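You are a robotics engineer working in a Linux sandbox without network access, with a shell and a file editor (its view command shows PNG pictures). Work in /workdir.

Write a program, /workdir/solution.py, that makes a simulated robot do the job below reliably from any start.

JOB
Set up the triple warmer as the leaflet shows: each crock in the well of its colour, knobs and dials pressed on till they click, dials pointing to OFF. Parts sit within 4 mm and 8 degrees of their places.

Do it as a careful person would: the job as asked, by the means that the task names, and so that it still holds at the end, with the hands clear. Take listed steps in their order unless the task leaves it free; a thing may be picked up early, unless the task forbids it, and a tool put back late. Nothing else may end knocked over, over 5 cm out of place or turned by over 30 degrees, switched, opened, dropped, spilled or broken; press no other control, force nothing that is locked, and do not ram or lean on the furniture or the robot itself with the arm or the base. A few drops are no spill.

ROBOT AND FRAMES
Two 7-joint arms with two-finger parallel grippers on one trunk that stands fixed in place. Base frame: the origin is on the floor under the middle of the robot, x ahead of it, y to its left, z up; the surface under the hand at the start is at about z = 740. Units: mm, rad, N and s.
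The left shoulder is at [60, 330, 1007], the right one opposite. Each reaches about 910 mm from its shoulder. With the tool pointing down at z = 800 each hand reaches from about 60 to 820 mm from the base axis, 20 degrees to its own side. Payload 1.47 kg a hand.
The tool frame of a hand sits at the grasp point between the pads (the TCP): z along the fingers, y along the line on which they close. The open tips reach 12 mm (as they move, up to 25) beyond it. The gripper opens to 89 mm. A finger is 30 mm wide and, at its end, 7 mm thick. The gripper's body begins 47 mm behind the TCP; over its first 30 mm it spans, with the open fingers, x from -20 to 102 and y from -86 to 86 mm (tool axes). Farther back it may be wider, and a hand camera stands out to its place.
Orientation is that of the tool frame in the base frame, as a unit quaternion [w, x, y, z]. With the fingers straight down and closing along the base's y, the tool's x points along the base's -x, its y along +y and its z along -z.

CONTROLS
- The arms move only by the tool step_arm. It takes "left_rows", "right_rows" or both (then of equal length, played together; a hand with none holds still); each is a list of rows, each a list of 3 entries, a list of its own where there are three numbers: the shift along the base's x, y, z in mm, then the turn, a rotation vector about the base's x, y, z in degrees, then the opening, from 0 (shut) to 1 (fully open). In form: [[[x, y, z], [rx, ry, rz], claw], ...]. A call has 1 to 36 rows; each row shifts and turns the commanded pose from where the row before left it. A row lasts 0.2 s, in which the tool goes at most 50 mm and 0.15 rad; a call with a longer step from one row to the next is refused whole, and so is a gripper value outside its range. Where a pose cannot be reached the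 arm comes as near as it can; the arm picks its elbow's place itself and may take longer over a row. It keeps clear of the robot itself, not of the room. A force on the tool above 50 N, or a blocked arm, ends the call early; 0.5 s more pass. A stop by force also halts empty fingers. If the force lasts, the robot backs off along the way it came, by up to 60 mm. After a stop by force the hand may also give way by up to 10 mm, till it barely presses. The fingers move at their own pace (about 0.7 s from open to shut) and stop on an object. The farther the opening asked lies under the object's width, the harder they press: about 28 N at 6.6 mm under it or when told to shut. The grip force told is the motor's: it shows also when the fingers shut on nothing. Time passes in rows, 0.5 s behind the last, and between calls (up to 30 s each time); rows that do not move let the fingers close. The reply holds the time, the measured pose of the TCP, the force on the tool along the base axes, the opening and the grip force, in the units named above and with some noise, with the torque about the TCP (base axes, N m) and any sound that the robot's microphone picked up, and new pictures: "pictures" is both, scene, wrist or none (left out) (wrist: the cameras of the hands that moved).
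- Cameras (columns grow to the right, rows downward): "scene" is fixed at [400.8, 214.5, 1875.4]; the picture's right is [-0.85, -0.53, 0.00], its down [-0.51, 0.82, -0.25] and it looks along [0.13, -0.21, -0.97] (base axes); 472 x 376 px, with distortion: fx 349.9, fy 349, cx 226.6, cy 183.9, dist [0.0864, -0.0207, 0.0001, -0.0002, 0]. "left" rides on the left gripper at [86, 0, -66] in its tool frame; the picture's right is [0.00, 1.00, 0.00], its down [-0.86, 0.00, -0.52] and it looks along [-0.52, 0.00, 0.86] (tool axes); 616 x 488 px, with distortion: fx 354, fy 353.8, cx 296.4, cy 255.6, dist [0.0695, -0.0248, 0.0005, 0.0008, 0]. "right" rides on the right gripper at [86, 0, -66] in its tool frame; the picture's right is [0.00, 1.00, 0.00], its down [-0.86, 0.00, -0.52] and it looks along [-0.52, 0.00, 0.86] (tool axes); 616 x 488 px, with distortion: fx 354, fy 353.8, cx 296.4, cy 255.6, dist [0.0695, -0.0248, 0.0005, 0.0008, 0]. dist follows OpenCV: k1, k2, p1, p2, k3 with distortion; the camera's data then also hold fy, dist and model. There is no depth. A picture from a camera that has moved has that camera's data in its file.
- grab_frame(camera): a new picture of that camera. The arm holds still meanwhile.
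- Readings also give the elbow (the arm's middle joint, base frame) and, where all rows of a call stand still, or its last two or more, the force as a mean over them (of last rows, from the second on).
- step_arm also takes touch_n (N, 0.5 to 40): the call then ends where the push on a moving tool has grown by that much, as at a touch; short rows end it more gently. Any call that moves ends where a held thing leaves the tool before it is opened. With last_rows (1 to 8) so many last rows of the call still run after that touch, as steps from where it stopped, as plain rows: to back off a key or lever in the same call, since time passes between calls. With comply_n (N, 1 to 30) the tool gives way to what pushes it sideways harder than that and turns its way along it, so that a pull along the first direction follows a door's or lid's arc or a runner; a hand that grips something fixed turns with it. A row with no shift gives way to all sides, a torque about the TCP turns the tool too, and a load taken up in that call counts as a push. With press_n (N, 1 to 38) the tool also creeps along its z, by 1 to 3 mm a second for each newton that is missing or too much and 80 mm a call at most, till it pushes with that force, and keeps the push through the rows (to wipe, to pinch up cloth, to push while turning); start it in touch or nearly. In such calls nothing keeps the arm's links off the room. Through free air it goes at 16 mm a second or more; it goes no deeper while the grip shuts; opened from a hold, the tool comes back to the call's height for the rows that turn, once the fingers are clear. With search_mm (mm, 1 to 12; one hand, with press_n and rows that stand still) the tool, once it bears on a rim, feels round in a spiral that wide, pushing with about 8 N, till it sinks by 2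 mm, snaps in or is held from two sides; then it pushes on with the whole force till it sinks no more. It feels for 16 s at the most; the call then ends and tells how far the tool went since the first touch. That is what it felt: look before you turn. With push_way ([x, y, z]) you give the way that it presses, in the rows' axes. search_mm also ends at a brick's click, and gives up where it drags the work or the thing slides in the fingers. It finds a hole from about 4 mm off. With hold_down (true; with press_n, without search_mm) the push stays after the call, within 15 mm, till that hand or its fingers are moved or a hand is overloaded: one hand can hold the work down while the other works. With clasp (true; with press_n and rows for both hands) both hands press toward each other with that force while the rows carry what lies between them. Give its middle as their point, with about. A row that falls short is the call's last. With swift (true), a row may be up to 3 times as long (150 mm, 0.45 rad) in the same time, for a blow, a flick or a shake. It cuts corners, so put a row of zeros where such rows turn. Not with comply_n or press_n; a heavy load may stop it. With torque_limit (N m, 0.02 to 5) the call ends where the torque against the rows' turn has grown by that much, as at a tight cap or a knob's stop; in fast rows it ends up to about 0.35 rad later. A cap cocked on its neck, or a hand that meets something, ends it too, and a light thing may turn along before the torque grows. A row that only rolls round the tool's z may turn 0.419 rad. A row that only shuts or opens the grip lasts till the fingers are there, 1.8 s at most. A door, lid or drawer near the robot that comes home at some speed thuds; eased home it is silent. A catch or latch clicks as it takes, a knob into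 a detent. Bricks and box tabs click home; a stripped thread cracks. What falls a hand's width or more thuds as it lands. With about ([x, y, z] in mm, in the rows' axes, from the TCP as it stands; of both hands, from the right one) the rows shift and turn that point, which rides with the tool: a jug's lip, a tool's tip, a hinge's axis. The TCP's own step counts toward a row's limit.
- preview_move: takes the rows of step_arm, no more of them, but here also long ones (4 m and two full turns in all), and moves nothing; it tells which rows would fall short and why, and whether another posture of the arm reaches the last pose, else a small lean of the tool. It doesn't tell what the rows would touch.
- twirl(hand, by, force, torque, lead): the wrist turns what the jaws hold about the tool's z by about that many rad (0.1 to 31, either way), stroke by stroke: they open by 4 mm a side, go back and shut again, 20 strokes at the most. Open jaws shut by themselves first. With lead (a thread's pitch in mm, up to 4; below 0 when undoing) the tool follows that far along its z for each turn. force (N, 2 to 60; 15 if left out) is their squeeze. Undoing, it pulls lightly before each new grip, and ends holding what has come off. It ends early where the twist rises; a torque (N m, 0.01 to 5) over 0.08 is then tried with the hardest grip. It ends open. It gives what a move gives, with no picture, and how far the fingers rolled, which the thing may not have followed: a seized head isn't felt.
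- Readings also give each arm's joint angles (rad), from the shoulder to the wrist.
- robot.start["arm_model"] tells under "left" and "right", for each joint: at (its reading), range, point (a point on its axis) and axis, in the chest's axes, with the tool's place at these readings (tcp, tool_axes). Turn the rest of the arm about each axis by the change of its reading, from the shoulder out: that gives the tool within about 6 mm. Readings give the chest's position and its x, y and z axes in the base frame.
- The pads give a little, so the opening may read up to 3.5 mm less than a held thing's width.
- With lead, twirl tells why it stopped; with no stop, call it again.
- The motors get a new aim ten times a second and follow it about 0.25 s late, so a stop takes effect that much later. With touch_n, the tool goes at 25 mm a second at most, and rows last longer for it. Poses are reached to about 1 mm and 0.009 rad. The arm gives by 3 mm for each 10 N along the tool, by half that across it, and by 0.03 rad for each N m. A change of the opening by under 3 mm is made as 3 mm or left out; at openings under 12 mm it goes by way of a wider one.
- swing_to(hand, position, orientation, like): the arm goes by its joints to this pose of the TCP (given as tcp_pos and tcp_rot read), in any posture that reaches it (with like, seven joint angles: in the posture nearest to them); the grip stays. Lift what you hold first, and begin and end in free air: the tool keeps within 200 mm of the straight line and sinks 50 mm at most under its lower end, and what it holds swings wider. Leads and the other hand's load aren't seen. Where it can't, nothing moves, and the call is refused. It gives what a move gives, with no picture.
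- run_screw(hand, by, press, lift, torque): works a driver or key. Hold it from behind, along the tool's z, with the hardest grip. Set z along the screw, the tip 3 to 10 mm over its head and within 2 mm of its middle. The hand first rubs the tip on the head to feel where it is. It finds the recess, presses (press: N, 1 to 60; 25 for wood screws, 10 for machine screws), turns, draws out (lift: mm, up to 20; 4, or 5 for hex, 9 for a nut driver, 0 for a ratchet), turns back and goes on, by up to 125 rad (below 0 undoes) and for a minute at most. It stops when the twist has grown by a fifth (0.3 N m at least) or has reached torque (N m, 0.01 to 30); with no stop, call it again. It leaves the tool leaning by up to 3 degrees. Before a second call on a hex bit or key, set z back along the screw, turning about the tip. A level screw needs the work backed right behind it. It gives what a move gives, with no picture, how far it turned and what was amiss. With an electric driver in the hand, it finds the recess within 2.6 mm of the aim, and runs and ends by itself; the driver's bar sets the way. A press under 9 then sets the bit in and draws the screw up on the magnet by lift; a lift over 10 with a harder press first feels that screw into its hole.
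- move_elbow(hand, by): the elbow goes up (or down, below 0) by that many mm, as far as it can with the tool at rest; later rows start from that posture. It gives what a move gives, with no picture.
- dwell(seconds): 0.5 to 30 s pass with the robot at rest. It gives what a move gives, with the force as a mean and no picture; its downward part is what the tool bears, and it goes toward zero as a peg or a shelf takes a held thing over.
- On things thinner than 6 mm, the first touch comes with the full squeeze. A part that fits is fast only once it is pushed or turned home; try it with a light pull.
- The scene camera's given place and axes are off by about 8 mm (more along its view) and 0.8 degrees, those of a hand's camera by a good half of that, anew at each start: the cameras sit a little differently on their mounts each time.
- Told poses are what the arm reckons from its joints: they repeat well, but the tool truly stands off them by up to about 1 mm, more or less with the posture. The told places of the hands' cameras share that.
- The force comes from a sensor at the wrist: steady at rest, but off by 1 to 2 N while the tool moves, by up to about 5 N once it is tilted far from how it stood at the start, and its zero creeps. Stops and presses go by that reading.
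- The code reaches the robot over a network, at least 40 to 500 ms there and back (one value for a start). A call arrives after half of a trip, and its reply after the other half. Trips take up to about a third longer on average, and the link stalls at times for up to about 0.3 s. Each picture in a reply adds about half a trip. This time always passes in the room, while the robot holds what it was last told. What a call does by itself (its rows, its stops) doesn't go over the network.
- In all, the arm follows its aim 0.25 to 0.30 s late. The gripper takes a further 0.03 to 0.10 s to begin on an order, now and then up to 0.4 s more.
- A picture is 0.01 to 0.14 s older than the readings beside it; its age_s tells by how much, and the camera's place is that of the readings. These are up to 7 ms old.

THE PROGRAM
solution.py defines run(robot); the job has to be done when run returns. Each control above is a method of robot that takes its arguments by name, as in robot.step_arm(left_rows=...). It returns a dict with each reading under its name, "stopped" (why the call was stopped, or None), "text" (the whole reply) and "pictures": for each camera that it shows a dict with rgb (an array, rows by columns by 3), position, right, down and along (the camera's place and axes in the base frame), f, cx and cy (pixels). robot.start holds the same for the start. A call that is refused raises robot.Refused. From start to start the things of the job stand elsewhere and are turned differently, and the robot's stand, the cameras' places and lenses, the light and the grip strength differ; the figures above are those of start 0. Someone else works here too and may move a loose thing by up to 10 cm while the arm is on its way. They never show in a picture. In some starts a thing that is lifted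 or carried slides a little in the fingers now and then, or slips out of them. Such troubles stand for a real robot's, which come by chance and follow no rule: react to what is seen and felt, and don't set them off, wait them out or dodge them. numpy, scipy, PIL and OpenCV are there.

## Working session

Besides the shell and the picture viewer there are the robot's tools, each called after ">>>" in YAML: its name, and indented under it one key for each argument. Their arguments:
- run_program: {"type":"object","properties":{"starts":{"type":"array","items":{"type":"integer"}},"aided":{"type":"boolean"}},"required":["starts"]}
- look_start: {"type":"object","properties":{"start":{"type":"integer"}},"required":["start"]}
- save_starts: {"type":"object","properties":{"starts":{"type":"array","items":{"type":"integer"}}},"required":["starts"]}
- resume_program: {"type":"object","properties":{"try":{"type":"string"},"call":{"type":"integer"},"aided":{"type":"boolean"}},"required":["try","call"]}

Start 0 reads:
time_s: 0.0
left_tcp_pos: [373.7, 117.2, 1067.4]
left_tcp_rot: [0.0, -0.001, 1.0, 0.0]
left_contact_force: [0.0, 0.0, 0.0]
left_torque: [0.0, 0.0, 0.0]
left_opening: 89.0
left_grip_force: 0.1
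left_joint angles: [1.061, -0.372, -0.382, 2.093, -0.138, 1.396, -2.414]
left_elbow: [46.8, 393.0, 1298.1]
right_tcp_pos: [485.2, -338.7, 1042.4]
right_tcp_rot: [0.0, 0.0, 1.0, 0.0]
right_contact_force: [0.0, 0.0, 0.0]
right_torque: [0.0, 0.0, 0.0]
right_opening: 89.0
right_grip_force: 0.1
right_joint angles: [-1.216, -0.396, 1.014, 2.007, 0.34, 1.363, 2.829]
right_elbow: [71.1, -233.0, 1288.2]
chest position: [-0.1, 0.1, 1007.0]
chest axes: [[1.0, 0.0, 0.0], [0.0, 1.0, 0.0], [0.0, 0.0, 1.0]]
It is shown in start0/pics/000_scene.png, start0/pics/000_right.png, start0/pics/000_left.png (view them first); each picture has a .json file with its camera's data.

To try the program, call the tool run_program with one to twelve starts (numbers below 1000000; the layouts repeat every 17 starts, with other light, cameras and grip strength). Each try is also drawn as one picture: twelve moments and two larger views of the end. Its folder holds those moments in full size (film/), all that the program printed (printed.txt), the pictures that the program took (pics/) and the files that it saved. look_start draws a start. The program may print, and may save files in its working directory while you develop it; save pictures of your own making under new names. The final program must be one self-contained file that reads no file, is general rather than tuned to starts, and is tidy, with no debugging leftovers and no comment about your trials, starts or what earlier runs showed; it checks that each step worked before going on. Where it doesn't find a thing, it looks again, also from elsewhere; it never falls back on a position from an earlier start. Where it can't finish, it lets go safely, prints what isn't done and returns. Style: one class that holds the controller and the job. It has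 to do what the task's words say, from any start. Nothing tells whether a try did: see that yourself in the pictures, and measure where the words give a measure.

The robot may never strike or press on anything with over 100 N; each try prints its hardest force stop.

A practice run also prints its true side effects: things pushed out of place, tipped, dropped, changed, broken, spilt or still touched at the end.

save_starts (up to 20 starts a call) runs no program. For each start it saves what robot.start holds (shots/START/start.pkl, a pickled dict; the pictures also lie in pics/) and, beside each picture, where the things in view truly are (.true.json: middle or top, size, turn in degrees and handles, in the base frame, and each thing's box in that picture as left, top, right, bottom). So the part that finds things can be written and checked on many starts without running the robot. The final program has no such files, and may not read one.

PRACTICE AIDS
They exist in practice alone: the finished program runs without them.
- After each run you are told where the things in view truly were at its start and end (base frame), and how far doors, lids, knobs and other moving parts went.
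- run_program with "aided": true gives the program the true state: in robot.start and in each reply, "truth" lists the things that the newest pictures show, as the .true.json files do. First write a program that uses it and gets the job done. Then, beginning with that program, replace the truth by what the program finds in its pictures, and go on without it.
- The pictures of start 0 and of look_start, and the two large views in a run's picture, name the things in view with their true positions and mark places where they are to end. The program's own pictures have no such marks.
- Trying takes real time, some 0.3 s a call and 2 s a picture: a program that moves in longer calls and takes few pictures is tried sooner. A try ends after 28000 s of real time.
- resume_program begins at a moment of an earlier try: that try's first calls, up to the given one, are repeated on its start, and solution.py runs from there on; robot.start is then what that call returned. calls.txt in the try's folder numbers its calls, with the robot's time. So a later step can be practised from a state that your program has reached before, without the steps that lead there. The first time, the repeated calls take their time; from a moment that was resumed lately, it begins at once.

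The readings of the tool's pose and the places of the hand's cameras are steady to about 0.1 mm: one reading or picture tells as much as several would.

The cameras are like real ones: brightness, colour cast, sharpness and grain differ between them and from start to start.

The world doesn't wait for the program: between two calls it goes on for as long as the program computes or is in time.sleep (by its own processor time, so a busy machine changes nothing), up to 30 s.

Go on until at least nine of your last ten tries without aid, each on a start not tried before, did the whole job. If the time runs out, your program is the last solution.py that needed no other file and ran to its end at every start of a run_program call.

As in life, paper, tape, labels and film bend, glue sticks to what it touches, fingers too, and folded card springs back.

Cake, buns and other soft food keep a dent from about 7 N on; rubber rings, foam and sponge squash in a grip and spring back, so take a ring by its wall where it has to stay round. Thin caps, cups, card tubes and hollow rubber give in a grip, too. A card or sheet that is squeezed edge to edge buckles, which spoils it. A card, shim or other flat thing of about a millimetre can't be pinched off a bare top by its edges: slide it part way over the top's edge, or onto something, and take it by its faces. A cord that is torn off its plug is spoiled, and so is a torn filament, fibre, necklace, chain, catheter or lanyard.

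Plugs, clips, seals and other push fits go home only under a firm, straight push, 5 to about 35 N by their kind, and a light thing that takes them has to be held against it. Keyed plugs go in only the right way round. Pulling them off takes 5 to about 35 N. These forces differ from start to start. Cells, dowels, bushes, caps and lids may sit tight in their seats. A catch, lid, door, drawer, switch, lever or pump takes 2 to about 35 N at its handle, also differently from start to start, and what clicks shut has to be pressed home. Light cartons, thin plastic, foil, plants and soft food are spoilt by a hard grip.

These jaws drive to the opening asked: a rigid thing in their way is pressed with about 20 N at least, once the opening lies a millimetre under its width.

```bash
cd /workdir; ls -laR . | head -50; cat start0/pics/*.json; nproc; python3 -V; python3 -c "import cv2, scipy, numpy; print(cv2.__version__, scipy.__version__, numpy.__version__)"; pip list 2>/dev/null
```

```text
.:
total 16
drwxr-xr-x  4 agent agent 4096 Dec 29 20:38 .
drwxr-xr-x 22 root  root  4096 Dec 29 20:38 ..
drwxr-xr-x  2 agent agent 4096 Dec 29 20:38 pics
drwxr-xr-x  3 agent agent 4096 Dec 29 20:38 start0

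./pics:
total 8
drwxr-xr-x 2 agent agent 4096 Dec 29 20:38 .
drwxr-xr-x 4 agent agent 4096 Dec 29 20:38 ..

./start0:
total 12
drwxr-xr-x 3 agent agent 4096 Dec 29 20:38 .
drwxr-xr-x 4 agent agent 4096 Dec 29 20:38 ..
drwxr-xr-x 2 agent agent 4096 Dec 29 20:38 pics

./start0/pics:
total 1076
drwxr-xr-x 2 agent agent   4096 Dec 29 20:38 .
drwxr-xr-x 3 agent agent   4096 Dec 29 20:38 ..
-rw-r--r-- 1 agent agent    269 Jan  1  1970 000_left.json
-rw-r--r-- 1 agent agent 431746 Jan  1  1970 000_left.png
-rw-r--r-- 1 agent agent    274 Jan  1  1970 000_right.json
-rw-r--r-- 1 agent agent 371366 Jan  1  1970 000_right.png
-rw-r--r-- 1 agent agent    273 Jan  1  1970 000_scene.json
-rw-r--r-- 1 agent agent 271017 Jan  1  1970 000_scene.png
{"position": [288.0, 116.5, 1134.1], "right": [-0.0031, 1.0, -0.001], "down": [0.856, 0.0032, 0.5169], "along": [0.5169, 0.0007, -0.856], "f": 354.0, "cx": 296.4, "cy": 255.6, "fy": 353.8, "dist": [0.0695, -0.0248, 0.0005, 0.0008, 0], "model": "radial", "age_s": 0.044}{"position": [398.7, -339.2, 1108.5], "right": [-0.0013, 1.0, -0.0008], "down": [0.8561, 0.0015, 0.5168], "along": [0.5168, -0.0001, -0.8561], "f": 354.0, "cx": 296.4, "cy": 255.6, "fy": 353.8, "dist": [0.0695, -0.0248, 0.0005, 0.0008, 0], "model": "radial", "age_s": 0.027}{"position": [400.8, 214.5, 1875.4], "right": [-0.8505, -0.526, 0.0], "down": [-0.509, 0.823, -0.2521], "along": [0.1326, -0.2144, -0.9677], "f": 349.9, "cx": 226.6, "cy": 183.9, "fy": 349.0, "dist": [0.0864, -0.0207, 0.0001, -0.0002, 0], "model": "radial", "age_s": 0.045}2
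Python 3.13.15
4.12.0 1.16.1 2.3.5
```

View /workdir/start0/pics/000_scene.png

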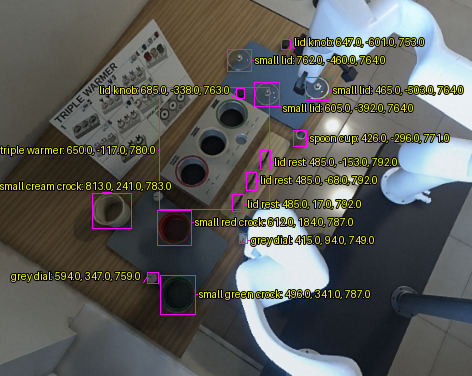

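View /workdir/start0/pics/000_right.png

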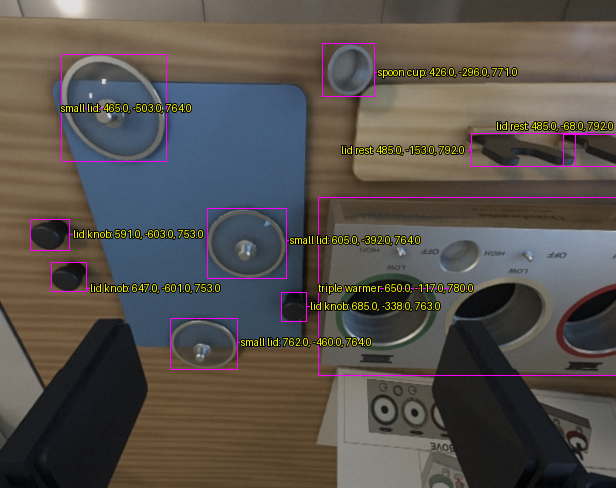

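View /workdir/start0/pics/000_left.png

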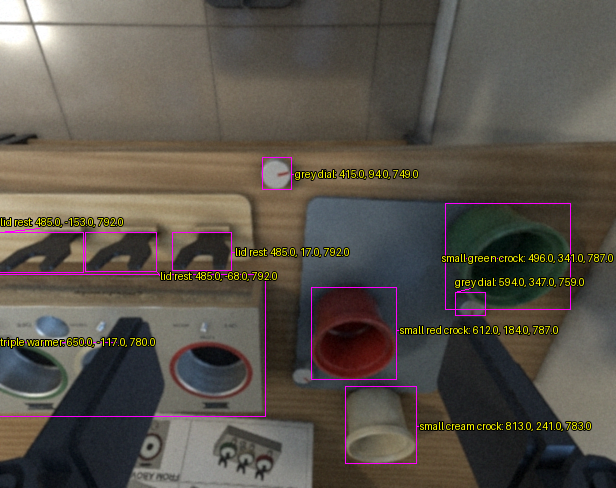

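>>> save_starts:
  starts: [0,1,2,3,4,5,6,7,8,9,10,11,12,13,14,15,16]

```text
shots/0: start.pkl, pics/000_scene.true.json, pics/000_right.true.json, pics/000_left.true.json
shots/1: start.pkl, pics/000_scene.true.json, pics/000_right.true.json, pics/000_left.true.json
shots/2: start.pkl, pics/000_scene.true.json, pics/000_right.true.json, pics/000_left.true.json
shots/3: start.pkl, pics/000_scene.true.json, pics/000_right.true.json, pics/000_left.true.json
shots/4: start.pkl, pics/000_scene.true.json, pics/000_right.true.json, pics/000_left.true.json
shots/5: start.pkl, pics/000_scene.true.json, pics/000_right.true.json, pics/000_left.true.json
shots/6: start.pkl, pics/000_scene.true.json, pics/000_right.true.json, pics/000_left.true.json
shots/7: start.pkl, pics/000_scene.true.json, pics/000_right.true.json, pics/000_left.true.json
shots/8: start.pkl, pics/000_scene.true.json, pics/000_right.true.json, pics/000_left.true.json
shots/9: start.pkl, pics/000_scene.true.json, pics/000_right.true.json, pics/000_left.true.json
shots/10: start.pkl, pics/000_scene.true.json, pics/000_right.true.json, pics/000_left.true.json
shots/11: start.pkl, pics/000_scene.true.json, pics/000_right.true.json, pics/000_left.true.json
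shots/12: start.pkl, pics/000_scene.true.json, pics/000_right.true.json, pics/000_left.true.json
shots/13: start.pkl, pics/000_scene.true.json, pics/000_right.true.json, pics/000_left.true.json
shots/14: start.pkl, pics/000_scene.true.json, pics/000_right.true.json, pics/000_left.true.json
shots/15: start.pkl, pics/000_scene.true.json, pics/000_right.true.json, pics/000_left.true.json
shots/16: start.pkl, pics/000_scene.true.json, pics/000_right.true.json, pics/000_left.true.json
```

>>> look_start:
  start: 1

```text
time_s: 0.0
left_tcp_pos: [413.7, 207.2, 1083.1]
left_tcp_rot: [0.0, 0.0, 1.0, 0.0]
left_contact_force: [0.0, 0.0, 0.0]
left_torque: [0.0, 0.0, 0.0]
left_opening: 88.7
left_grip_force: 0.0
left_joint angles: [0.653, -0.365, -0.258, 2.058, -0.093, 1.438, -2.717]
left_elbow: [23.1, 375.1, 1298.9]
right_tcp_pos: [372.4, -121.2, 1095.6]
right_tcp_rot: [0.0, -0.001, 1.0, 0.0]
right_contact_force: [0.0, 0.0, 0.0]
right_torque: [0.0, 0.0, 0.0]
right_opening: 88.7
right_grip_force: 0.0
right_joint angles: [1.042, -0.372, -0.363, 2.014, -0.129, 1.478, -2.428]
right_elbow: [46.1, -392.1, 1298.0]
chest position: [0.1, 0.0, 1007.1]
chest axes: [[1.0, 0.0004, 0.0], [-0.0004, 1.0, 0.0], [0.0, 0.0, 1.0]]
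pictures: runs/002_start1/pics/000_scene.png, runs/002_start1/pics/000_right.png, runs/002_start1/pics/000_left.png
```

```bash
cd /workdir; ls -R shots/0; cat shots/0/pics/000_scene.true.json; echo; python3 -c "
import pickle
s=pickle.load(open('shots/0/start.pkl','rb'))
for k,v in s.items():
    if k=='pictures':
        for c,p in v.items(): print(c,{a:(b if a!='rgb' else b.shape) for a,b in p.items()})
    else: print(k,repr(v))
"
```

```text
shots/0:
pics
start.pkl

shots/0/pics:
000_left.json
000_left.png
000_left.true.json
000_right.json
000_right.png
000_right.true.json
000_scene.json
000_scene.png
000_scene.true.json
{"time_s": 0.0, "things": [{"name": "triple warmer", "centre": [650.0, -117.0, 780.0], "size": [370.0, 190.0, 80.0], "yaw": -92.0, "tilt": 0, "foot_top_z": [740.0, 820.0], "box": [159, 87, 269, 209]}, {"name": "small red crock", "centre": [612.0, 184.0, 787.0], "size": [102.0, 102.0, 75.0], "yaw": -93.0, "tilt": 0, "foot_top_z": [750.0, 825.0], "box": [157, 210, 191, 245]}, {"name": "small lid", "centre": [465.0, -503.0, 764.0], "size": [89.0, 89.0, 28.0], "yaw": 25.0, "tilt": 0, "foot_top_z": [750.0, 778.0], "box": [305, 77, 329, 100]}, {"name": "lid rest", "centre": [485.0, 17.0, 792.0], "size": [54.0, 6.0, 85.0], "yaw": -90.0, "tilt": 0, "foot_top_z": [750.0, 835.0], "box": [232, 194, 243, 211]}, {"name": "small cream crock", "centre": [813.0, 241.0, 783.0], "size": [102.0, 102.0, 75.0], "yaw": -118.0, "tilt": 8, "foot_top_z": [736.0, 830.0], "box": [92, 193, 131, 228]}, {"name": "small lid", "centre": [605.0, -392.0, 764.0], "size": [89.0, 89.0, 28.0], "yaw": -90.0, "tilt": 0, "foot_top_z": [750.0, 778.0], "box": [254, 82, 279, 106]}, {"name": "lid rest", "centre": [485.0, -68.0, 792.0], "size": [54.0, 6.0, 85.0], "yaw": -90.0, "tilt": 0, "foot_top_z":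 [750.0, 835.0], "box": [246, 172, 256, 190]}, {"name": "small green crock", "centre": [496.0, 341.0, 787.0], "size": [102.0, 102.0, 75.0], "yaw": -28.0, "tilt": 0, "foot_top_z": [750.0, 825.0], "box": [160, 275, 195, 314]}, {"name": "small lid", "centre": [762.0, -460.0, 764.0], "size": [89.0, 89.0, 28.0], "yaw": 74.0, "tilt": 0, "foot_top_z": [750.0, 778.0], "box": [227, 49, 251, 71]}, {"name": "lid rest", "centre": [485.0, -153.0, 792.0], "size": [54.0, 6.0, 85.0], "yaw": -90.0, "tilt": 0, "foot_top_z": [750.0, 835.0], "box": [260, 150, 270, 169]}, {"name": "spoon cup", "centre": [426.0, -296.0, 771.0], "size": [34.0, 34.0, 62.0], "yaw": -13.0, "tilt": 0, "foot_top_z": [740.0, 802.0], "box": [293, 130, 306, 146]}, {"name": "lid knob", "centre": [647.0, -601.0, 753.0], "size": [30.0, 30.0, 27.0], "yaw": -158.0, "tilt": 0, "foot_top_z": [740.0, 767.0], "box": [281, 39, 290, 49]}, {"name": "grey dial", "centre": [415.0, 94.0, 749.0], "size": [31.0, 31.0, 18.0], "yaw": -77.0, "tilt": 0, "foot_top_z": [740.0, 758.0], "box": [239, 233, 247, 243]}, {"name": "lid knob", "centre": [591.0, -603.0, 753.0], "size": [30.0, 30.0, 27.0], "yaw": 102.0, "tilt": 0, "foot_top_z": [740.0, 767.0]}, {"name": "grey dial", "centre": [594.0, 347.0, 759.0], "size": [31.0, 31.0, 18.0], "yaw": -176.0, "tilt": 0, "foot_top_z": [750.0, 768.0], "box": [147, 272, 158, 283]}, {"name": "lid knob", "centre": [685.0, -338.0, 763.0], "size": [30.0, 30.0, 27.0], "yaw": 10.0, "tilt": 0, "foot_top_z": [750.0, 777.0], "box": [236, 88, 244, 98]}]}
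stopped None
text 'time_s: 0.0\nleft_tcp_pos: [373.7, 117.2, 1067.4]\nleft_tcp_rot: [0.0, -0.001, 1.0, 0.0]\nleft_contact_force: [0.0, 0.0, 0.0]\nleft_torque: [0.0, 0.0, 0.0]\nleft_opening: 89.0\nleft_grip_force: 0.1\nleft_joint angles: [1.061, -0.372, -0.382, 2.093, -0.138, 1.396, -2.414]\nleft_elbow: [46.8, 393.0, 1298.1]\nright_tcp_pos: [485.2, -338.7, 1042.4]\nright_tcp_rot: [0.0, 0.0, 1.0, 0.0]\nright_contact_force: [0.0, 0.0, 0.0]\nright_torque: [0.0, 0.0, 0.0]\nright_opening: 89.0\nright_grip_force: 0.1\nright_joint angles: [-1.216, -0.396, 1.014, 2.007, 0.34, 1.363, 2.829]\nright_elbow: [71.1, -233.0, 1288.2]\nchest position: [-0.1, 0.1, 1007.0]\nchest axes: [[1.0, 0.0, 0.0], [0.0, 1.0, 0.0], [0.0, 0.0, 1.0]]'
time_s 0.0
left_tcp_pos [373.7, 117.2, 1067.4]
left_tcp_rot [0.0, -0.001, 1.0, 0.0]
left_contact_force [0.0, 0.0, 0.0]
left_torque [0.0, 0.0, 0.0]
left_opening 89.0
left_grip_force 0.1
left_joint angles [1.061, -0.372, -0.382, 2.093, -0.138, 1.396, -2.414]
left_elbow [46.8, 393.0, 1298.1]
right_tcp_pos [485.2, -338.7, 1042.4]
right_tcp_rot [0.0, 0.0, 1.0, 0.0]
right_contact_force [0.0, 0.0, 0.0]
right_torque [0.0, 0.0, 0.0]
right_opening 89.0
right_grip_force 0.1
right_joint angles [-1.216, -0.396, 1.014, 2.007, 0.34, 1.363, 2.829]
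right_elbow [71.1, -233.0, 1288.2]
chest position [-0.1, 0.1, 1007.0]
chest axes [[1.0, 0.0, 0.0], [0.0, 1.0, 0.0], [0.0, 0.0, 1.0]]
scene {'position': array([ 400.8,  214.5, 1875.4]), 'right': array([-0.8505, -0.526 ,  0.    ]), 'down': array([-0.509 ,  0.823 , -0.2521]), 'along': array([ 0.1326, -0.2144, -0.9677]), 'f': 349.9, 'cx': 226.6, 'cy': 183.9, 'fy': 349.0, 'dist': array([ 0.0864, -0.0207,  0.0001, -0.0002,  0.    ]), 'model': 'radial', 'age_s': 0.045, 'rgb': (376, 472, 3)}
right {'position': array([ 398.7, -339.2, 1108.5]), 'right': array([-1.3e-03,  1.0e+00, -8.0e-04]), 'down': array([0.8561, 0.0015, 0.5168]), 'along': array([ 5.168e-01, -1.000e-04, -8.561e-01]), 'f': 354.0, 'cx': 296.4, 'cy': 255.6, 'fy': 353.8, 'dist': array([ 0.0695, -0.0248,  0.0005,  0.0008,  0.    ]), 'model': 'radial', 'age_s': 0.027, 'rgb': (488, 616, 3)}
left {'position': array([ 288. ,  116.5, 1134.1]), 'right': array([-0.0031,  1.    , -0.001 ]), 'down': array([0.856 , 0.0032, 0.5169]), 'along': array([ 5.169e-01,  7.000e-04, -8.560e-01]), 'f': 354.0, 'cx': 296.4, 'cy': 255.6, 'fy': 353.8, 'dist': array([ 0.0695, -0.0248,  0.0005,  0.0008,  0.    ]), 'model': 'radial', 'age_s': 0.044, 'rgb': (488, 616, 3)}
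arm_model {'left': {'at': [1.06133, -0.37088, -0.38293, 2.09213, -0.13788, 1.39679, -2.41362], 'range': [[-3.05433, 3.05433], [-2.02458, 2.05949], [-3.05433, 3.05433], [-0.05236, 3.15905], [-3.05433, 3.05433], [-1.65806, 3.10669], [-3.05433, 3.05433]], 'point': [[60.0, 330.0, 0.0], [60.0, 330.0, 0.0], [8.2, 422.7, 273.1], [47.5, 392.7, 290.7], [316.7, 167.8, 307.2], [316.7, 167.8, 307.2], [373.5, 117.3, 210.3]], 'axis': [[0.0, 0.0, -1.0], [0.873, 0.4877, 0.0], [0.1768, -0.3165, -0.932], [0.64, 0.7563, -0.1354], [-0.7365, 0.6541, 0.1726], [0.664, 0.7477, -0.0001], [-0.0004, 0.0004, 1.0]], 'slides': [False, False, False, False, False, False, False], 'tcp': [373.6, 117.2, 60.5], 'tool_axes': [[-1.0, -0.0017, -0.0004], [-0.0017, 1.0, -0.0004], [0.0004, -0.0004, -1.0]]}, 'right': {'at': [-1.2158, -0.39567, 1.01334, 2.00748, 0.34069, 1.36363, 2.82988], 'range': [[-3.05433, 3.05433], [-2.02458, 2.05949], [-3.05433, 3.05433], [-0.05236, 3.15905], [-3.05433, 3.05433], [-1.65806, 3.10669], [-3.05433, 3.05433]], 'point': [[60.0, -330.0, 0.0], [60.0, -330.0, 0.0], [20.7, -224.1, 270.4], [71.4, -232.6, 281.1], [412.7, -315.4, 282.1], [412.7, -315.4, 282.1], [485.0, -338.8, 185.2]], 'axis': [[0.0, 0.0, 1.0], [0.9376, 0.3476, 0.0], [-0.134, 0.3614, 0.9227], [0.2238, 0.9181, -0.3271], [0.9315, -0.3003, -0.2055], [0.3068, 0.9518, 0.0], [0.0002, -0.0001, -1.0]], 'slides': [False, False, False, False, False, False, False], 'tcp': [485.1, -338.8, 35.4], 'tool_axes': [[-1.0, 0.0001, -0.0002], [0.0001, 1.0, -0.0001], [0.0002, -0.0001, -1.0]]}}
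```

View /workdir/runs/002_start1/pics/000_scene.png

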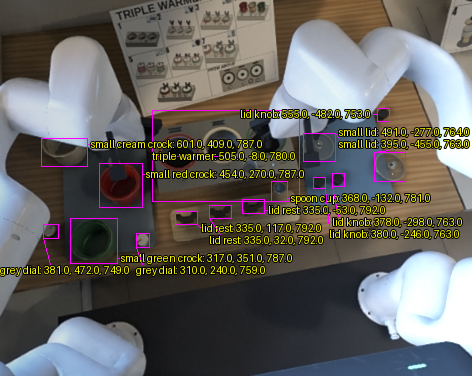

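```bash
cd /workdir; mkdir -p dev; cat > dev/sheet.py <<'E'
import pickle, numpy as np, cv2, json
for cam in ['scene','left','right']:
  ims=[]
  for s in range(17):
    d=pickle.load(open(f'shots/{s}/start.pkl','rb'))
    im=d['pictures'][cam]['rgb'][:,:,::-1].copy()
    im=cv2.resize(im,(616,488))
    cv2.putText(im,str(s),(5,25),0,0.9,(0,255,255),2)
    ims.append(im)
  ims.append(ims[0]*0)
  for k in range(2):
    g=np.vstack([np.hstack(ims[k*9+r*3:k*9+r*3+3]) for r in range(3)])
    cv2.imwrite(f'dev/sheet_{cam}{k}.jpg',g,[1,92])
for s in range(17):
  seen={}
  for cam in ['scene','left','right']:
    for t in json.load(open(f'shots/{s}/pics/000_{cam}.true.json'))['things']:
      seen[(t['name'],tuple(t['centre']))]=t
  print('--',s)
  for k in sorted(seen):
    t=seen[k]; print('  ',t['name'],t['centre'],t['size'],t['yaw'],t['tilt'],t['foot_top_z'],{a:b for a,b in t.items() if a not in('name','centre','size','yaw','tilt','foot_top_z','box')} or '')
E
python3 dev/sheet.py | sed 's/\.0//g' > dev/truths.txt; head -120 dev/truths.txt
```

```text
-- 0
   grey dial [415, 94, 749] [31, 31, 18] -77 0 [740, 758] 
   grey dial [594, 347, 759] [31, 31, 18] -176 0 [750, 768] 
   lid knob [591, -603, 753] [30, 30, 27] 102 0 [740, 767] 
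   lid knob [647, -601, 753] [30, 30, 27] -158 0 [740, 767] 
   lid knob [685, -338, 763] [30, 30, 27] 10 0 [750, 777] 
   lid rest [485, -153, 792] [54, 6, 85] -90 0 [750, 835] 
   lid rest [485, -68, 792] [54, 6, 85] -90 0 [750, 835] 
   lid rest [485, 17, 792] [54, 6, 85] -90 0 [750, 835] 
   small cream crock [813, 241, 783] [102, 102, 75] -118 8 [736, 830] 
   small green crock [496, 341, 787] [102, 102, 75] -28 0 [750, 825] 
   small lid [465, -503, 764] [89, 89, 28] 25 0 [750, 778] 
   small lid [605, -392, 764] [89, 89, 28] -90 0 [750, 778] 
   small lid [762, -460, 764] [89, 89, 28] 74 0 [750, 778] 
   small red crock [612, 184, 787] [102, 102, 75] -93 0 [750, 825] 
   spoon cup [426, -296, 771] [34, 34, 62] -13 0 [740, 802] 
   triple warmer [650, -117, 780] [370, 190, 80] -92 0 [740, 820] 
-- 1
   grey dial [310, 240, 759] [31, 31, 18] -62 0 [750, 768] 
   grey dial [381, 472, 749] [31, 31, 18] 144 0 [740, 758] 
   lid knob [378, -298, 763] [30, 30, 27] 71 0 [750, 777] 
   lid knob [380, -246, 763] [30, 30, 27] -40 0 [750, 777] 
   lid knob [555, -482, 753] [30, 30, 27] 146 0 [740, 767] 
   lid rest [335, -53, 792] [54, 6, 85] -90 0 [750, 835] 
   lid rest [335, 32, 792] [54, 6, 85] -90 0 [750, 835] 
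   lid rest [335, 117, 792] [54, 6, 85] -90 0 [750, 835] 
   small cream crock [601, 409, 787] [102, 102, 75] -170 0 [750, 825] 
   small green crock [317, 351, 787] [102, 102, 75] 26 0 [750, 825] 
   small lid [395, -455, 763] [89, 89, 28] -44 12 [736, 789] 
   small lid [491, -277, 764] [89, 89, 28] -85 0 [750, 778] 
   small lid [606, -387, 764] [89, 89, 28] -113 0 [750, 778] 
   small red crock [454, 270, 787] [102, 102, 75] -91 0 [750, 825] 
   spoon cup [368, -132, 781] [34, 34, 62] 38 0 [750, 812] 
   triple warmer [505, -8, 780] [370, 190, 80] -90 0 [740, 820] 
-- 2
   grey dial [500, 341, 759] [31, 31, 18] -104 0 [750, 768] 
   grey dial [678, 433, 756] [31, 31, 18] 51 32 [737, 775] 
   lid knob [391, -301, 763] [30, 30, 27] 91 0 [750, 777] 
   lid knob [701, -353, 763] [30, 30, 27] 176 0 [750, 777] 
   lid knob [752, -436, 753] [30, 30, 27] -101 0 [740, 767] 
   lid rest [435, -103, 792] [54, 6, 85] -90 0 [750, 835] 
   lid rest [435, -18, 792] [54, 6, 85] -90 0 [750, 835] 
   lid rest [435, 67, 792] [54, 6, 85] -90 0 [750, 835] 
   small cream crock [747, 342, 783] [102, 102, 75] 12 9 [738, 829] 
   small green crock [428, 431, 783] [102, 102, 75] 10 9 [738, 829] 
   small lid [383, -455, 764] [89, 89, 28] 147 0 [750, 778] 
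   small lid [534, -316, 764] [89, 89, 28] 84 0 [750, 778] 
   small lid [627, -545, 760] [89, 89, 28] 123 8 [737, 782] 
   small red crock [405, 210, 787] [102, 102, 75] -66 0 [750, 825] 
   spoon cup [422, -283, 766] [34, 34, 62] -180 90 [746, 787] 
   triple warmer [605, -58, 780] [370, 190, 80] -90 0 [740, 820] 
-- 3
   grey dial [523, 373, 749] [31, 31, 18] -42 0 [740, 758] 
   grey dial [596, 370, 749] [31, 31, 18] -28 0 [740, 758] 
   lid knob [266, -549, 753] [30, 30, 27] 166 0 [740, 767] 
   lid knob [447, -612, 753] [30, 30, 27] -95 180 [740, 767] 
   lid knob [545, -516, 763] [30, 30, 27] -23 0 [750, 777] 
   lid rest [311, 9, 792] [54, 6, 85] -88 0 [750, 835] 
   lid rest [315, -76, 792] [54, 6, 85] -88 0 [750, 835] 
   lid rest [319, -161, 792] [54, 6, 85] -88 0 [750, 835] 
   small cream crock [588, 233, 787] [102, 102, 75] 94 0 [750, 825] 
   small green crock [348, 375, 783] [102, 102, 75] 14 8 [737, 829] 
   small lid [314, -456, 764] [89, 89, 28] -178 0 [750, 778] 
   small lid [457, -387, 764] [89, 89, 28] -90 0 [750, 778] 
   small lid [650, -469, 760] [89, 89, 28] 77 8 [739, 782] 
   small red crock [314, 148, 787] [102, 102, 75] -137 0 [750, 825] 
   spoon cup [267, -344, 771] [34, 34, 62] -92 0 [740, 802] 
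   triple warmer [503, -109, 780] [370, 190, 80] -90 0 [740, 820] 
-- 4
   grey dial [650, 572, 749] [31, 31, 18] 4 0 [740, 758] 
   grey dial [758, 350, 759] [31, 31, 18] 143 0 [750, 768] 
   lid knob [420, -379, 753] [30, 30, 27] 156 0 [740, 767] 
   lid knob [474, -159, 763] [30, 30, 27] 142 0 [750, 777] 
   lid knob [789, -24, 753] [30, 30, 27] 2 0 [740, 767] 
   lid rest [468, 214, 792] [54, 6, 85] -89 0 [750, 835] 
   lid rest [469, 129, 792] [54, 6, 85] -89 0 [750, 835] 
   lid rest [470, 44, 792] [54, 6, 85] -89 0 [750, 835] 
   small cream crock [786, 477, 785] [102, 102, 75] -28 12 [734, 836] 
   small green crock [501, 572, 783] [102, 102, 75] 27 9 [736, 831] 
   small lid [545, -368, 764] [89, 89, 28] -85 0 [750, 778] 
   small lid [615, -175, 764] [89, 89, 28] -160 0 [750, 778] 
   small lid [745, -285, 764] [89, 89, 28] -3 0 [750, 778] 
   small red crock [605, 377, 787] [102, 102, 75] -90 0 [750, 825] 
   spoon cup [455, -268, 781] [34, 34, 62] -115 0 [750, 812] 
   triple warmer [655, 92, 780] [370, 190, 80] -90 0 [740, 820] 
-- 5
   grey dial [401, 380, 759] [31, 31, 18] 117 0 [750, 768] 
   grey dial [718, 328, 755] [31, 31, 18] 171 25 [740, 770] 
   lid knob [450, -98, 755] [30, 30, 27] -138 98 [736, 774] 
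   lid knob [596, -397, 753] [30, 30, 27] -61 0 [740, 767] 
   lid knob [682, -203, 763] [30, 30, 27] -87 0 [750, 777] 
   lid rest [420, 47, 792] [54, 6, 85] -90 0 [750, 835] 
   lid rest [420, 132, 792] [54, 6, 85] -90 0 [750, 835] 
   lid rest [420, 217, 792] [54, 6, 85] -90 0 [750, 835] 
   small cream crock [642, 598, 783] [102, 102, 75] 162 8 [738, 828] 
   small green crock [455, 557, 787] [102, 102, 75] 74 0 [750, 825] 
   small lid [425, -317, 764] [89, 89, 28] 169 0 [750, 778] 
   small lid [588, -240, 764] [89, 89, 28] 80 0 [750, 778] 
   small lid [682, -366, 762] [89, 89, 28] 89 11 [739, 785] 
   small red crock [609, 372, 787] [102, 102, 75] 159 0 [750, 825] 
   spoon cup [386, -22, 781] [34, 34, 62] -14 0 [750, 812] 
   triple warmer [605, 92, 780] [370, 190, 80] -90 0 [740, 820] 
-- 6
   grey dial [449, 233, 757] [31, 31, 18] -149 38 [736, 777] 
   grey dial [498, 491, 749] [31, 31, 18] -118 0 [740, 758] 
   lid knob [666, -296, 763] [30, 30, 27] 92 0 [750, 777] 
   lid knob [752, -257, 763] [30, 30, 27] -82 0 [750, 777] 
   lid knob [784, -327, 753] [30, 30, 27] 60 0 [740, 767] 
   lid rest [489, -56, 792] [54, 6, 85] -91 0 [750, 835] 
   lid rest [490, 29, 792] [54, 6, 85] -91 0 [750, 835] 
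   lid rest [491, 114, 792] [54, 6, 85] -91 0 [750, 835] 
   small cream crock [702, 507, 783] [102, 102, 75] -23 8 [736, 829] 
   small green crock [480, 404, 787] [102, 102, 75] -90 0 [750, 825] 
   small lid [493, -297, 764] [89, 89, 28] 24 0 [750, 778] 
   small lid [530, -512, 754] [89, 89, 28] -29 0 [740, 768] 
   small lid [760, -447, 763] [89, 89, 28] 13 12 [737, 788] 
   small red crock [774, 309, 784] [102, 102, 75] 100 11 [737, 832] 
   spoon cup [397, -204, 756] [34, 34, 62] -35 91 [735, 778] 
   triple warmer [664, -4, 780] [370, 190, 80] -94 0 [740, 820] 
-- 7
```

View /workdir/dev/sheet_scene0.jpg

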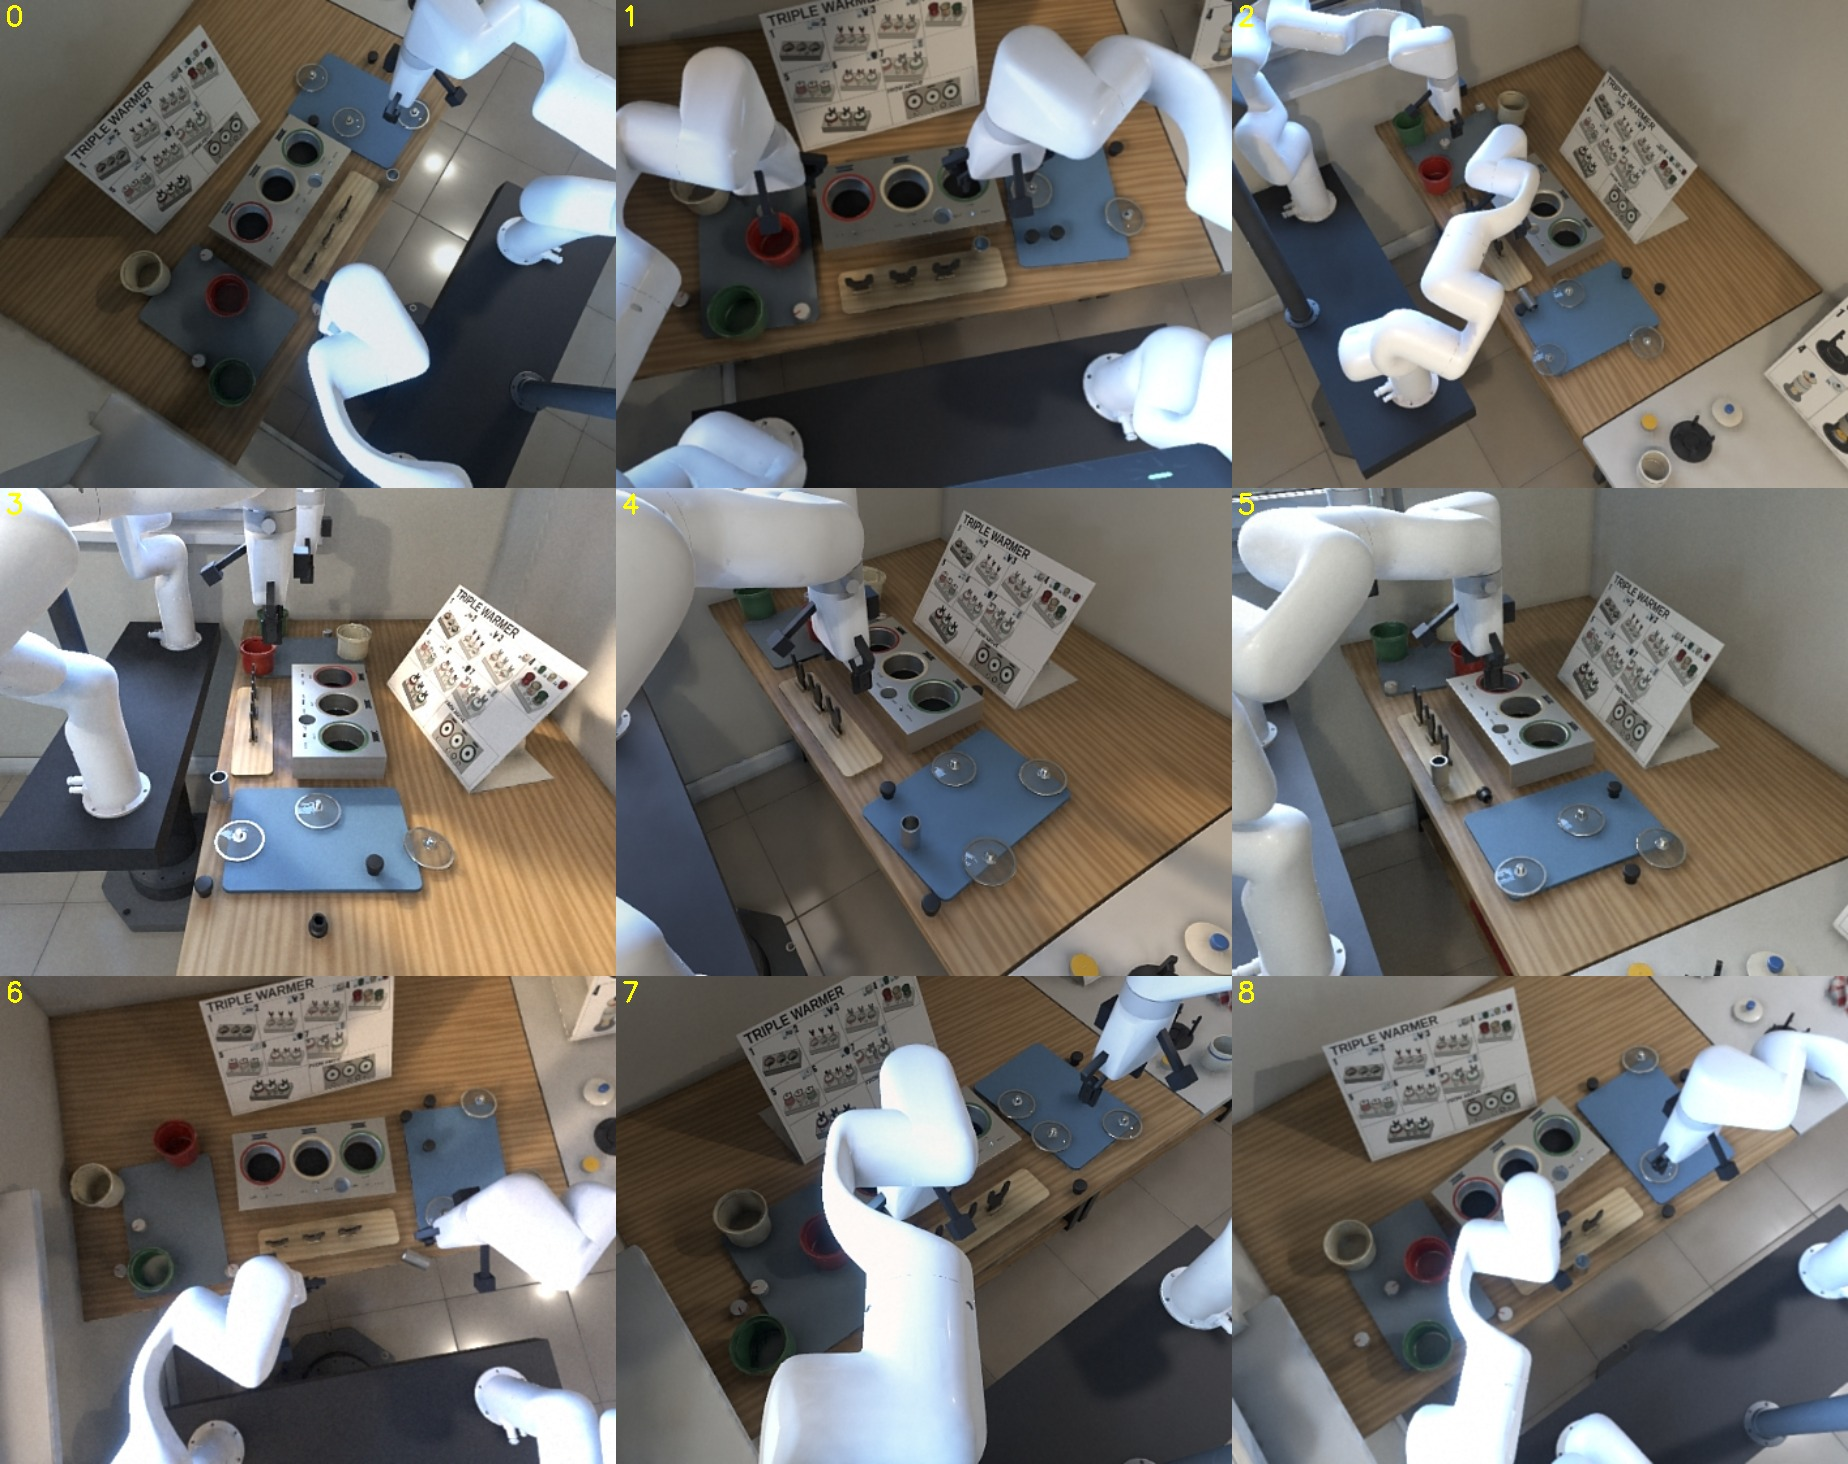

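```bash
cd /workdir; tail -n +120 dev/truths.txt | sed -E 's/\[[0-9]+, [0-9]+, [0-9]+\] (-?[0-9]+ [0-9]+ \[)/\1/' | grep -v "lid rest" | awk '/^--/{printf "\n%s:", $2; next}{gsub(/small |grey |lid knob/,"",$0); gsub(/^ +/,""); gsub(/, /,","); printf " %s;", $0}'; echo; grep -c "lid rest" dev/truths.txt; grep "lid rest" dev/truths.txt | awk '{print $9,$10}' | sort | uniq -c
```

```text
7: dial [557,380,749] -3 0 [740,758] ; dial [566,330,759] -111 0 [750,768] ; [366,-331,753] 57 0 [740,767] ; [574,-636,753] 141 180 [740,767] ; [642,-595,753] -17 0 [740,767] ; cream crock [699,282,787] 134 0 [750,825] ; green crock [447,376,783] 114 8 [736,830] ; lid [432,-531,764] -72 0 [750,778] ; lid [503,-380,764] -86 0 [750,778] ; lid [621,-382,764] -99 0 [750,778] ; red crock [555,177,787] -90 0 [750,825] ; spoon cup [538,-523,781] -43 0 [750,812] ; triple warmer [608,-103,780] -90 0 [740,820] ;
8: dial [386,307,749] -138 0 [740,758] ; dial [574,476,759] 96 0 [750,768] ; [367,-129,753] 165 0 [740,767] ; [621,-389,753] 105 0 [740,767] ; [734,-191,753] 29 0 [740,767] ; cream crock [696,498,787] -100 0 [750,825] ; green crock [412,477,787] -125 0 [750,825] ; lid [470,-186,764] -142 0 [750,778] ; lid [526,-362,763] -60 12 [736,790] ; lid [726,-332,762] -145 11 [737,787] ; red crock [565,380,787] -91 0 [750,825] ; spoon cup [376,110,771] 124 0 [740,802] ; triple warmer [625,96,780] -84 0 [740,820] ;
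9: dial [374,173,754] 59 20 [738,769] ; dial [568,323,759] -3 0 [750,768] ; [408,-380,763] 28 0 [750,777] ; [488,-408,763] -159 0 [750,777] ; [741,-334,753] 63 0 [740,767] ; cream crock [692,310,787] 60 0 [750,825] ; green crock [407,324,787] 68 0 [750,825] ; lid [416,-559,763] -62 4 [745,781] ; lid [578,-383,764] -161 0 [750,778] ; lid [611,-612,754] 116 0 [740,768] ; red crock [555,177,787] -90 0 [750,825] ; spoon cup [398,-315,771] 39 0 [740,802] ; triple warmer [605,-90,780] -89 0 [740,820] ;
10: dial [445,245,756] -164 32 [738,774] ; dial [639,336,759] -166 0 [750,768] ; [596,-422,753] -79 0 [740,767] ; [651,-380,763] 150 0 [750,777] ; [706,-215,763] 30 0 [750,777] ; cream crock [663,503,785] 32 12 [734,836] ; green crock [381,355,787] -142 0 [750,825] ; lid [405,-287,764] 140 0 [750,778] ; lid [555,-242,764] -90 0 [750,778] ; lid [760,-336,759] -43 7 [738,781] ; red crock [535,319,787] -89 0 [750,825] ; spoon cup [459,-183,767] -178 89 [742,791] ; triple warmer [619,46,780] -88 0 [740,820] ;
11: dial [541,530,749] 62 0 [740,758] ; dial [738,199,749] -25 0 [740,758] ; [366,-163,754] -50 78 [731,776] ; [540,-341,763] -103 0 [750,777] ; [746,-308,753] 134 0 [740,767] ; cream crock [654,471,787] 9 0 [750,825] ; green crock [385,306,787] -151 0 [750,825] ; lid [450,-438,760] 73 8 [738,781] ; lid [582,-251,764] 116 0 [750,778] ; lid [655,-412,763] 126 13 [736,790] ; red crock [395,469,787] 124 0 [750,825] ; spoon cup [363,28,771] 24 0 [740,802] ; triple warmer [605,42,780] -90 0 [740,820] ;
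12: dial [492,313,759] -149 0 [750,768] ; dial [629,517,749] 23 0 [740,758] ; [746,-307,763] 34 0 [750,777] ; [753,-194,763] -16 0 [750,777] ; [860,-215,753] -137 0 [740,767] ; cream crock [824,346,784] -75 10 [736,831] ; green crock [484,415,787] 28 0 [750,825] ; lid [528,-387,764] -93 0 [750,778] ; lid [639,-251,764] -93 0 [750,778] ; lid [760,-407,764] 72 4 [746,782] ; red crock [636,317,787] -88 0 [750,825] ; spoon cup [617,-399,781] 129 0 [750,812] ; triple warmer [705,42,780] -90 0 [740,820] ;
13: dial [431,461,749] 40 0 [740,758] ; dial [557,281,759] 33 0 [750,768] ; [425,-360,763] 125 0 [750,777] ; [442,-296,763] -121 0 [750,777] ; [522,-257,763] -30 0 [750,777] ; cream crock [560,414,787] 83 0 [750,825] ; green crock [341,359,787] 87 0 [750,825] ; lid [328,-389,764] -173 0 [750,778] ; lid [464,-521,759] -175 7 [740,778] ; lid [653,-454,760] -117 8 [738,782] ; red crock [463,277,787] -90 0 [750,825] ; spoon cup [283,-181,781] -127 0 [750,812] ; triple warmer [505,-8,780] -90 0 [740,820] ;
14: dial [690,508,749] -158 0 [740,758] ; dial [784,197,749] 148 0 [740,758] ; [424,-197,754] -147 77 [734,773] ; [488,-186,753] 51 0 [740,767] ; [857,-239,754] -169 77 [730,777] ; cream crock [789,392,777] -6 0 [740,815] ; green crock [471,415,787] -88 0 [750,825] ; lid [538,-455,760] -177 8 [739,781] ; lid [660,-290,764] -14 0 [750,778] ; lid [704,-405,763] 97 12 [740,787] ; red crock [583,319,787] -88 0 [750,825] ; spoon cup [413,11,771] -70 0 [740,802] ; triple warmer [655,42,780] -90 0 [740,820] ;
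15: dial [385,232,759] 36 0 [750,768] ; dial [455,408,749] 55 0 [740,758] ; [298,-289,754] -120 1 [740,767] ; [373,-365,763] -100 0 [750,777] ; [568,-546,753] -69 0 [740,767] ; cream crock [665,353,787] -108 0 [750,825] ; green crock [358,352,787] -170 0 [750,825] ; lid [337,-460,764] 19 0 [750,778] ; lid [451,-320,764] 89 0 [750,778] ; lid [660,-325,761] 85 10 [739,784] ; red crock [501,215,787] 160 0 [750,825] ; spoon cup [332,-262,763] 169 77 [736,790] ; triple warmer [570,-54,780] -90 0 [740,820] ;
16: dial [438,319,759] -115 0 [750,768] ; dial [594,526,749] 174 0 [740,758] ; [622,-422,753] 44 0 [740,767] ; [737,-211,763] -140 0 [750,777] ; [743,-119,753] -35 0 [740,767] ; cream crock [721,407,787] 149 0 [750,825] ; green crock [454,457,787] -115 0 [750,825] ; lid [426,-374,764] -155 4 [747,781] ; lid [580,-243,764] -90 0 [750,778] ; lid [726,-413,762] -161 10 [739,785] ; red crock [580,315,787] -88 0 [750,825] ; spoon cup [372,48,771] -98 0 [740,802] ; triple warmer [595,38,780] -91 0 [740,820] ;
51
      3 -88 0
      3 -89 0
     33 -90 0
      6 -91 0
      3 -93 0
      3 -96 0
```

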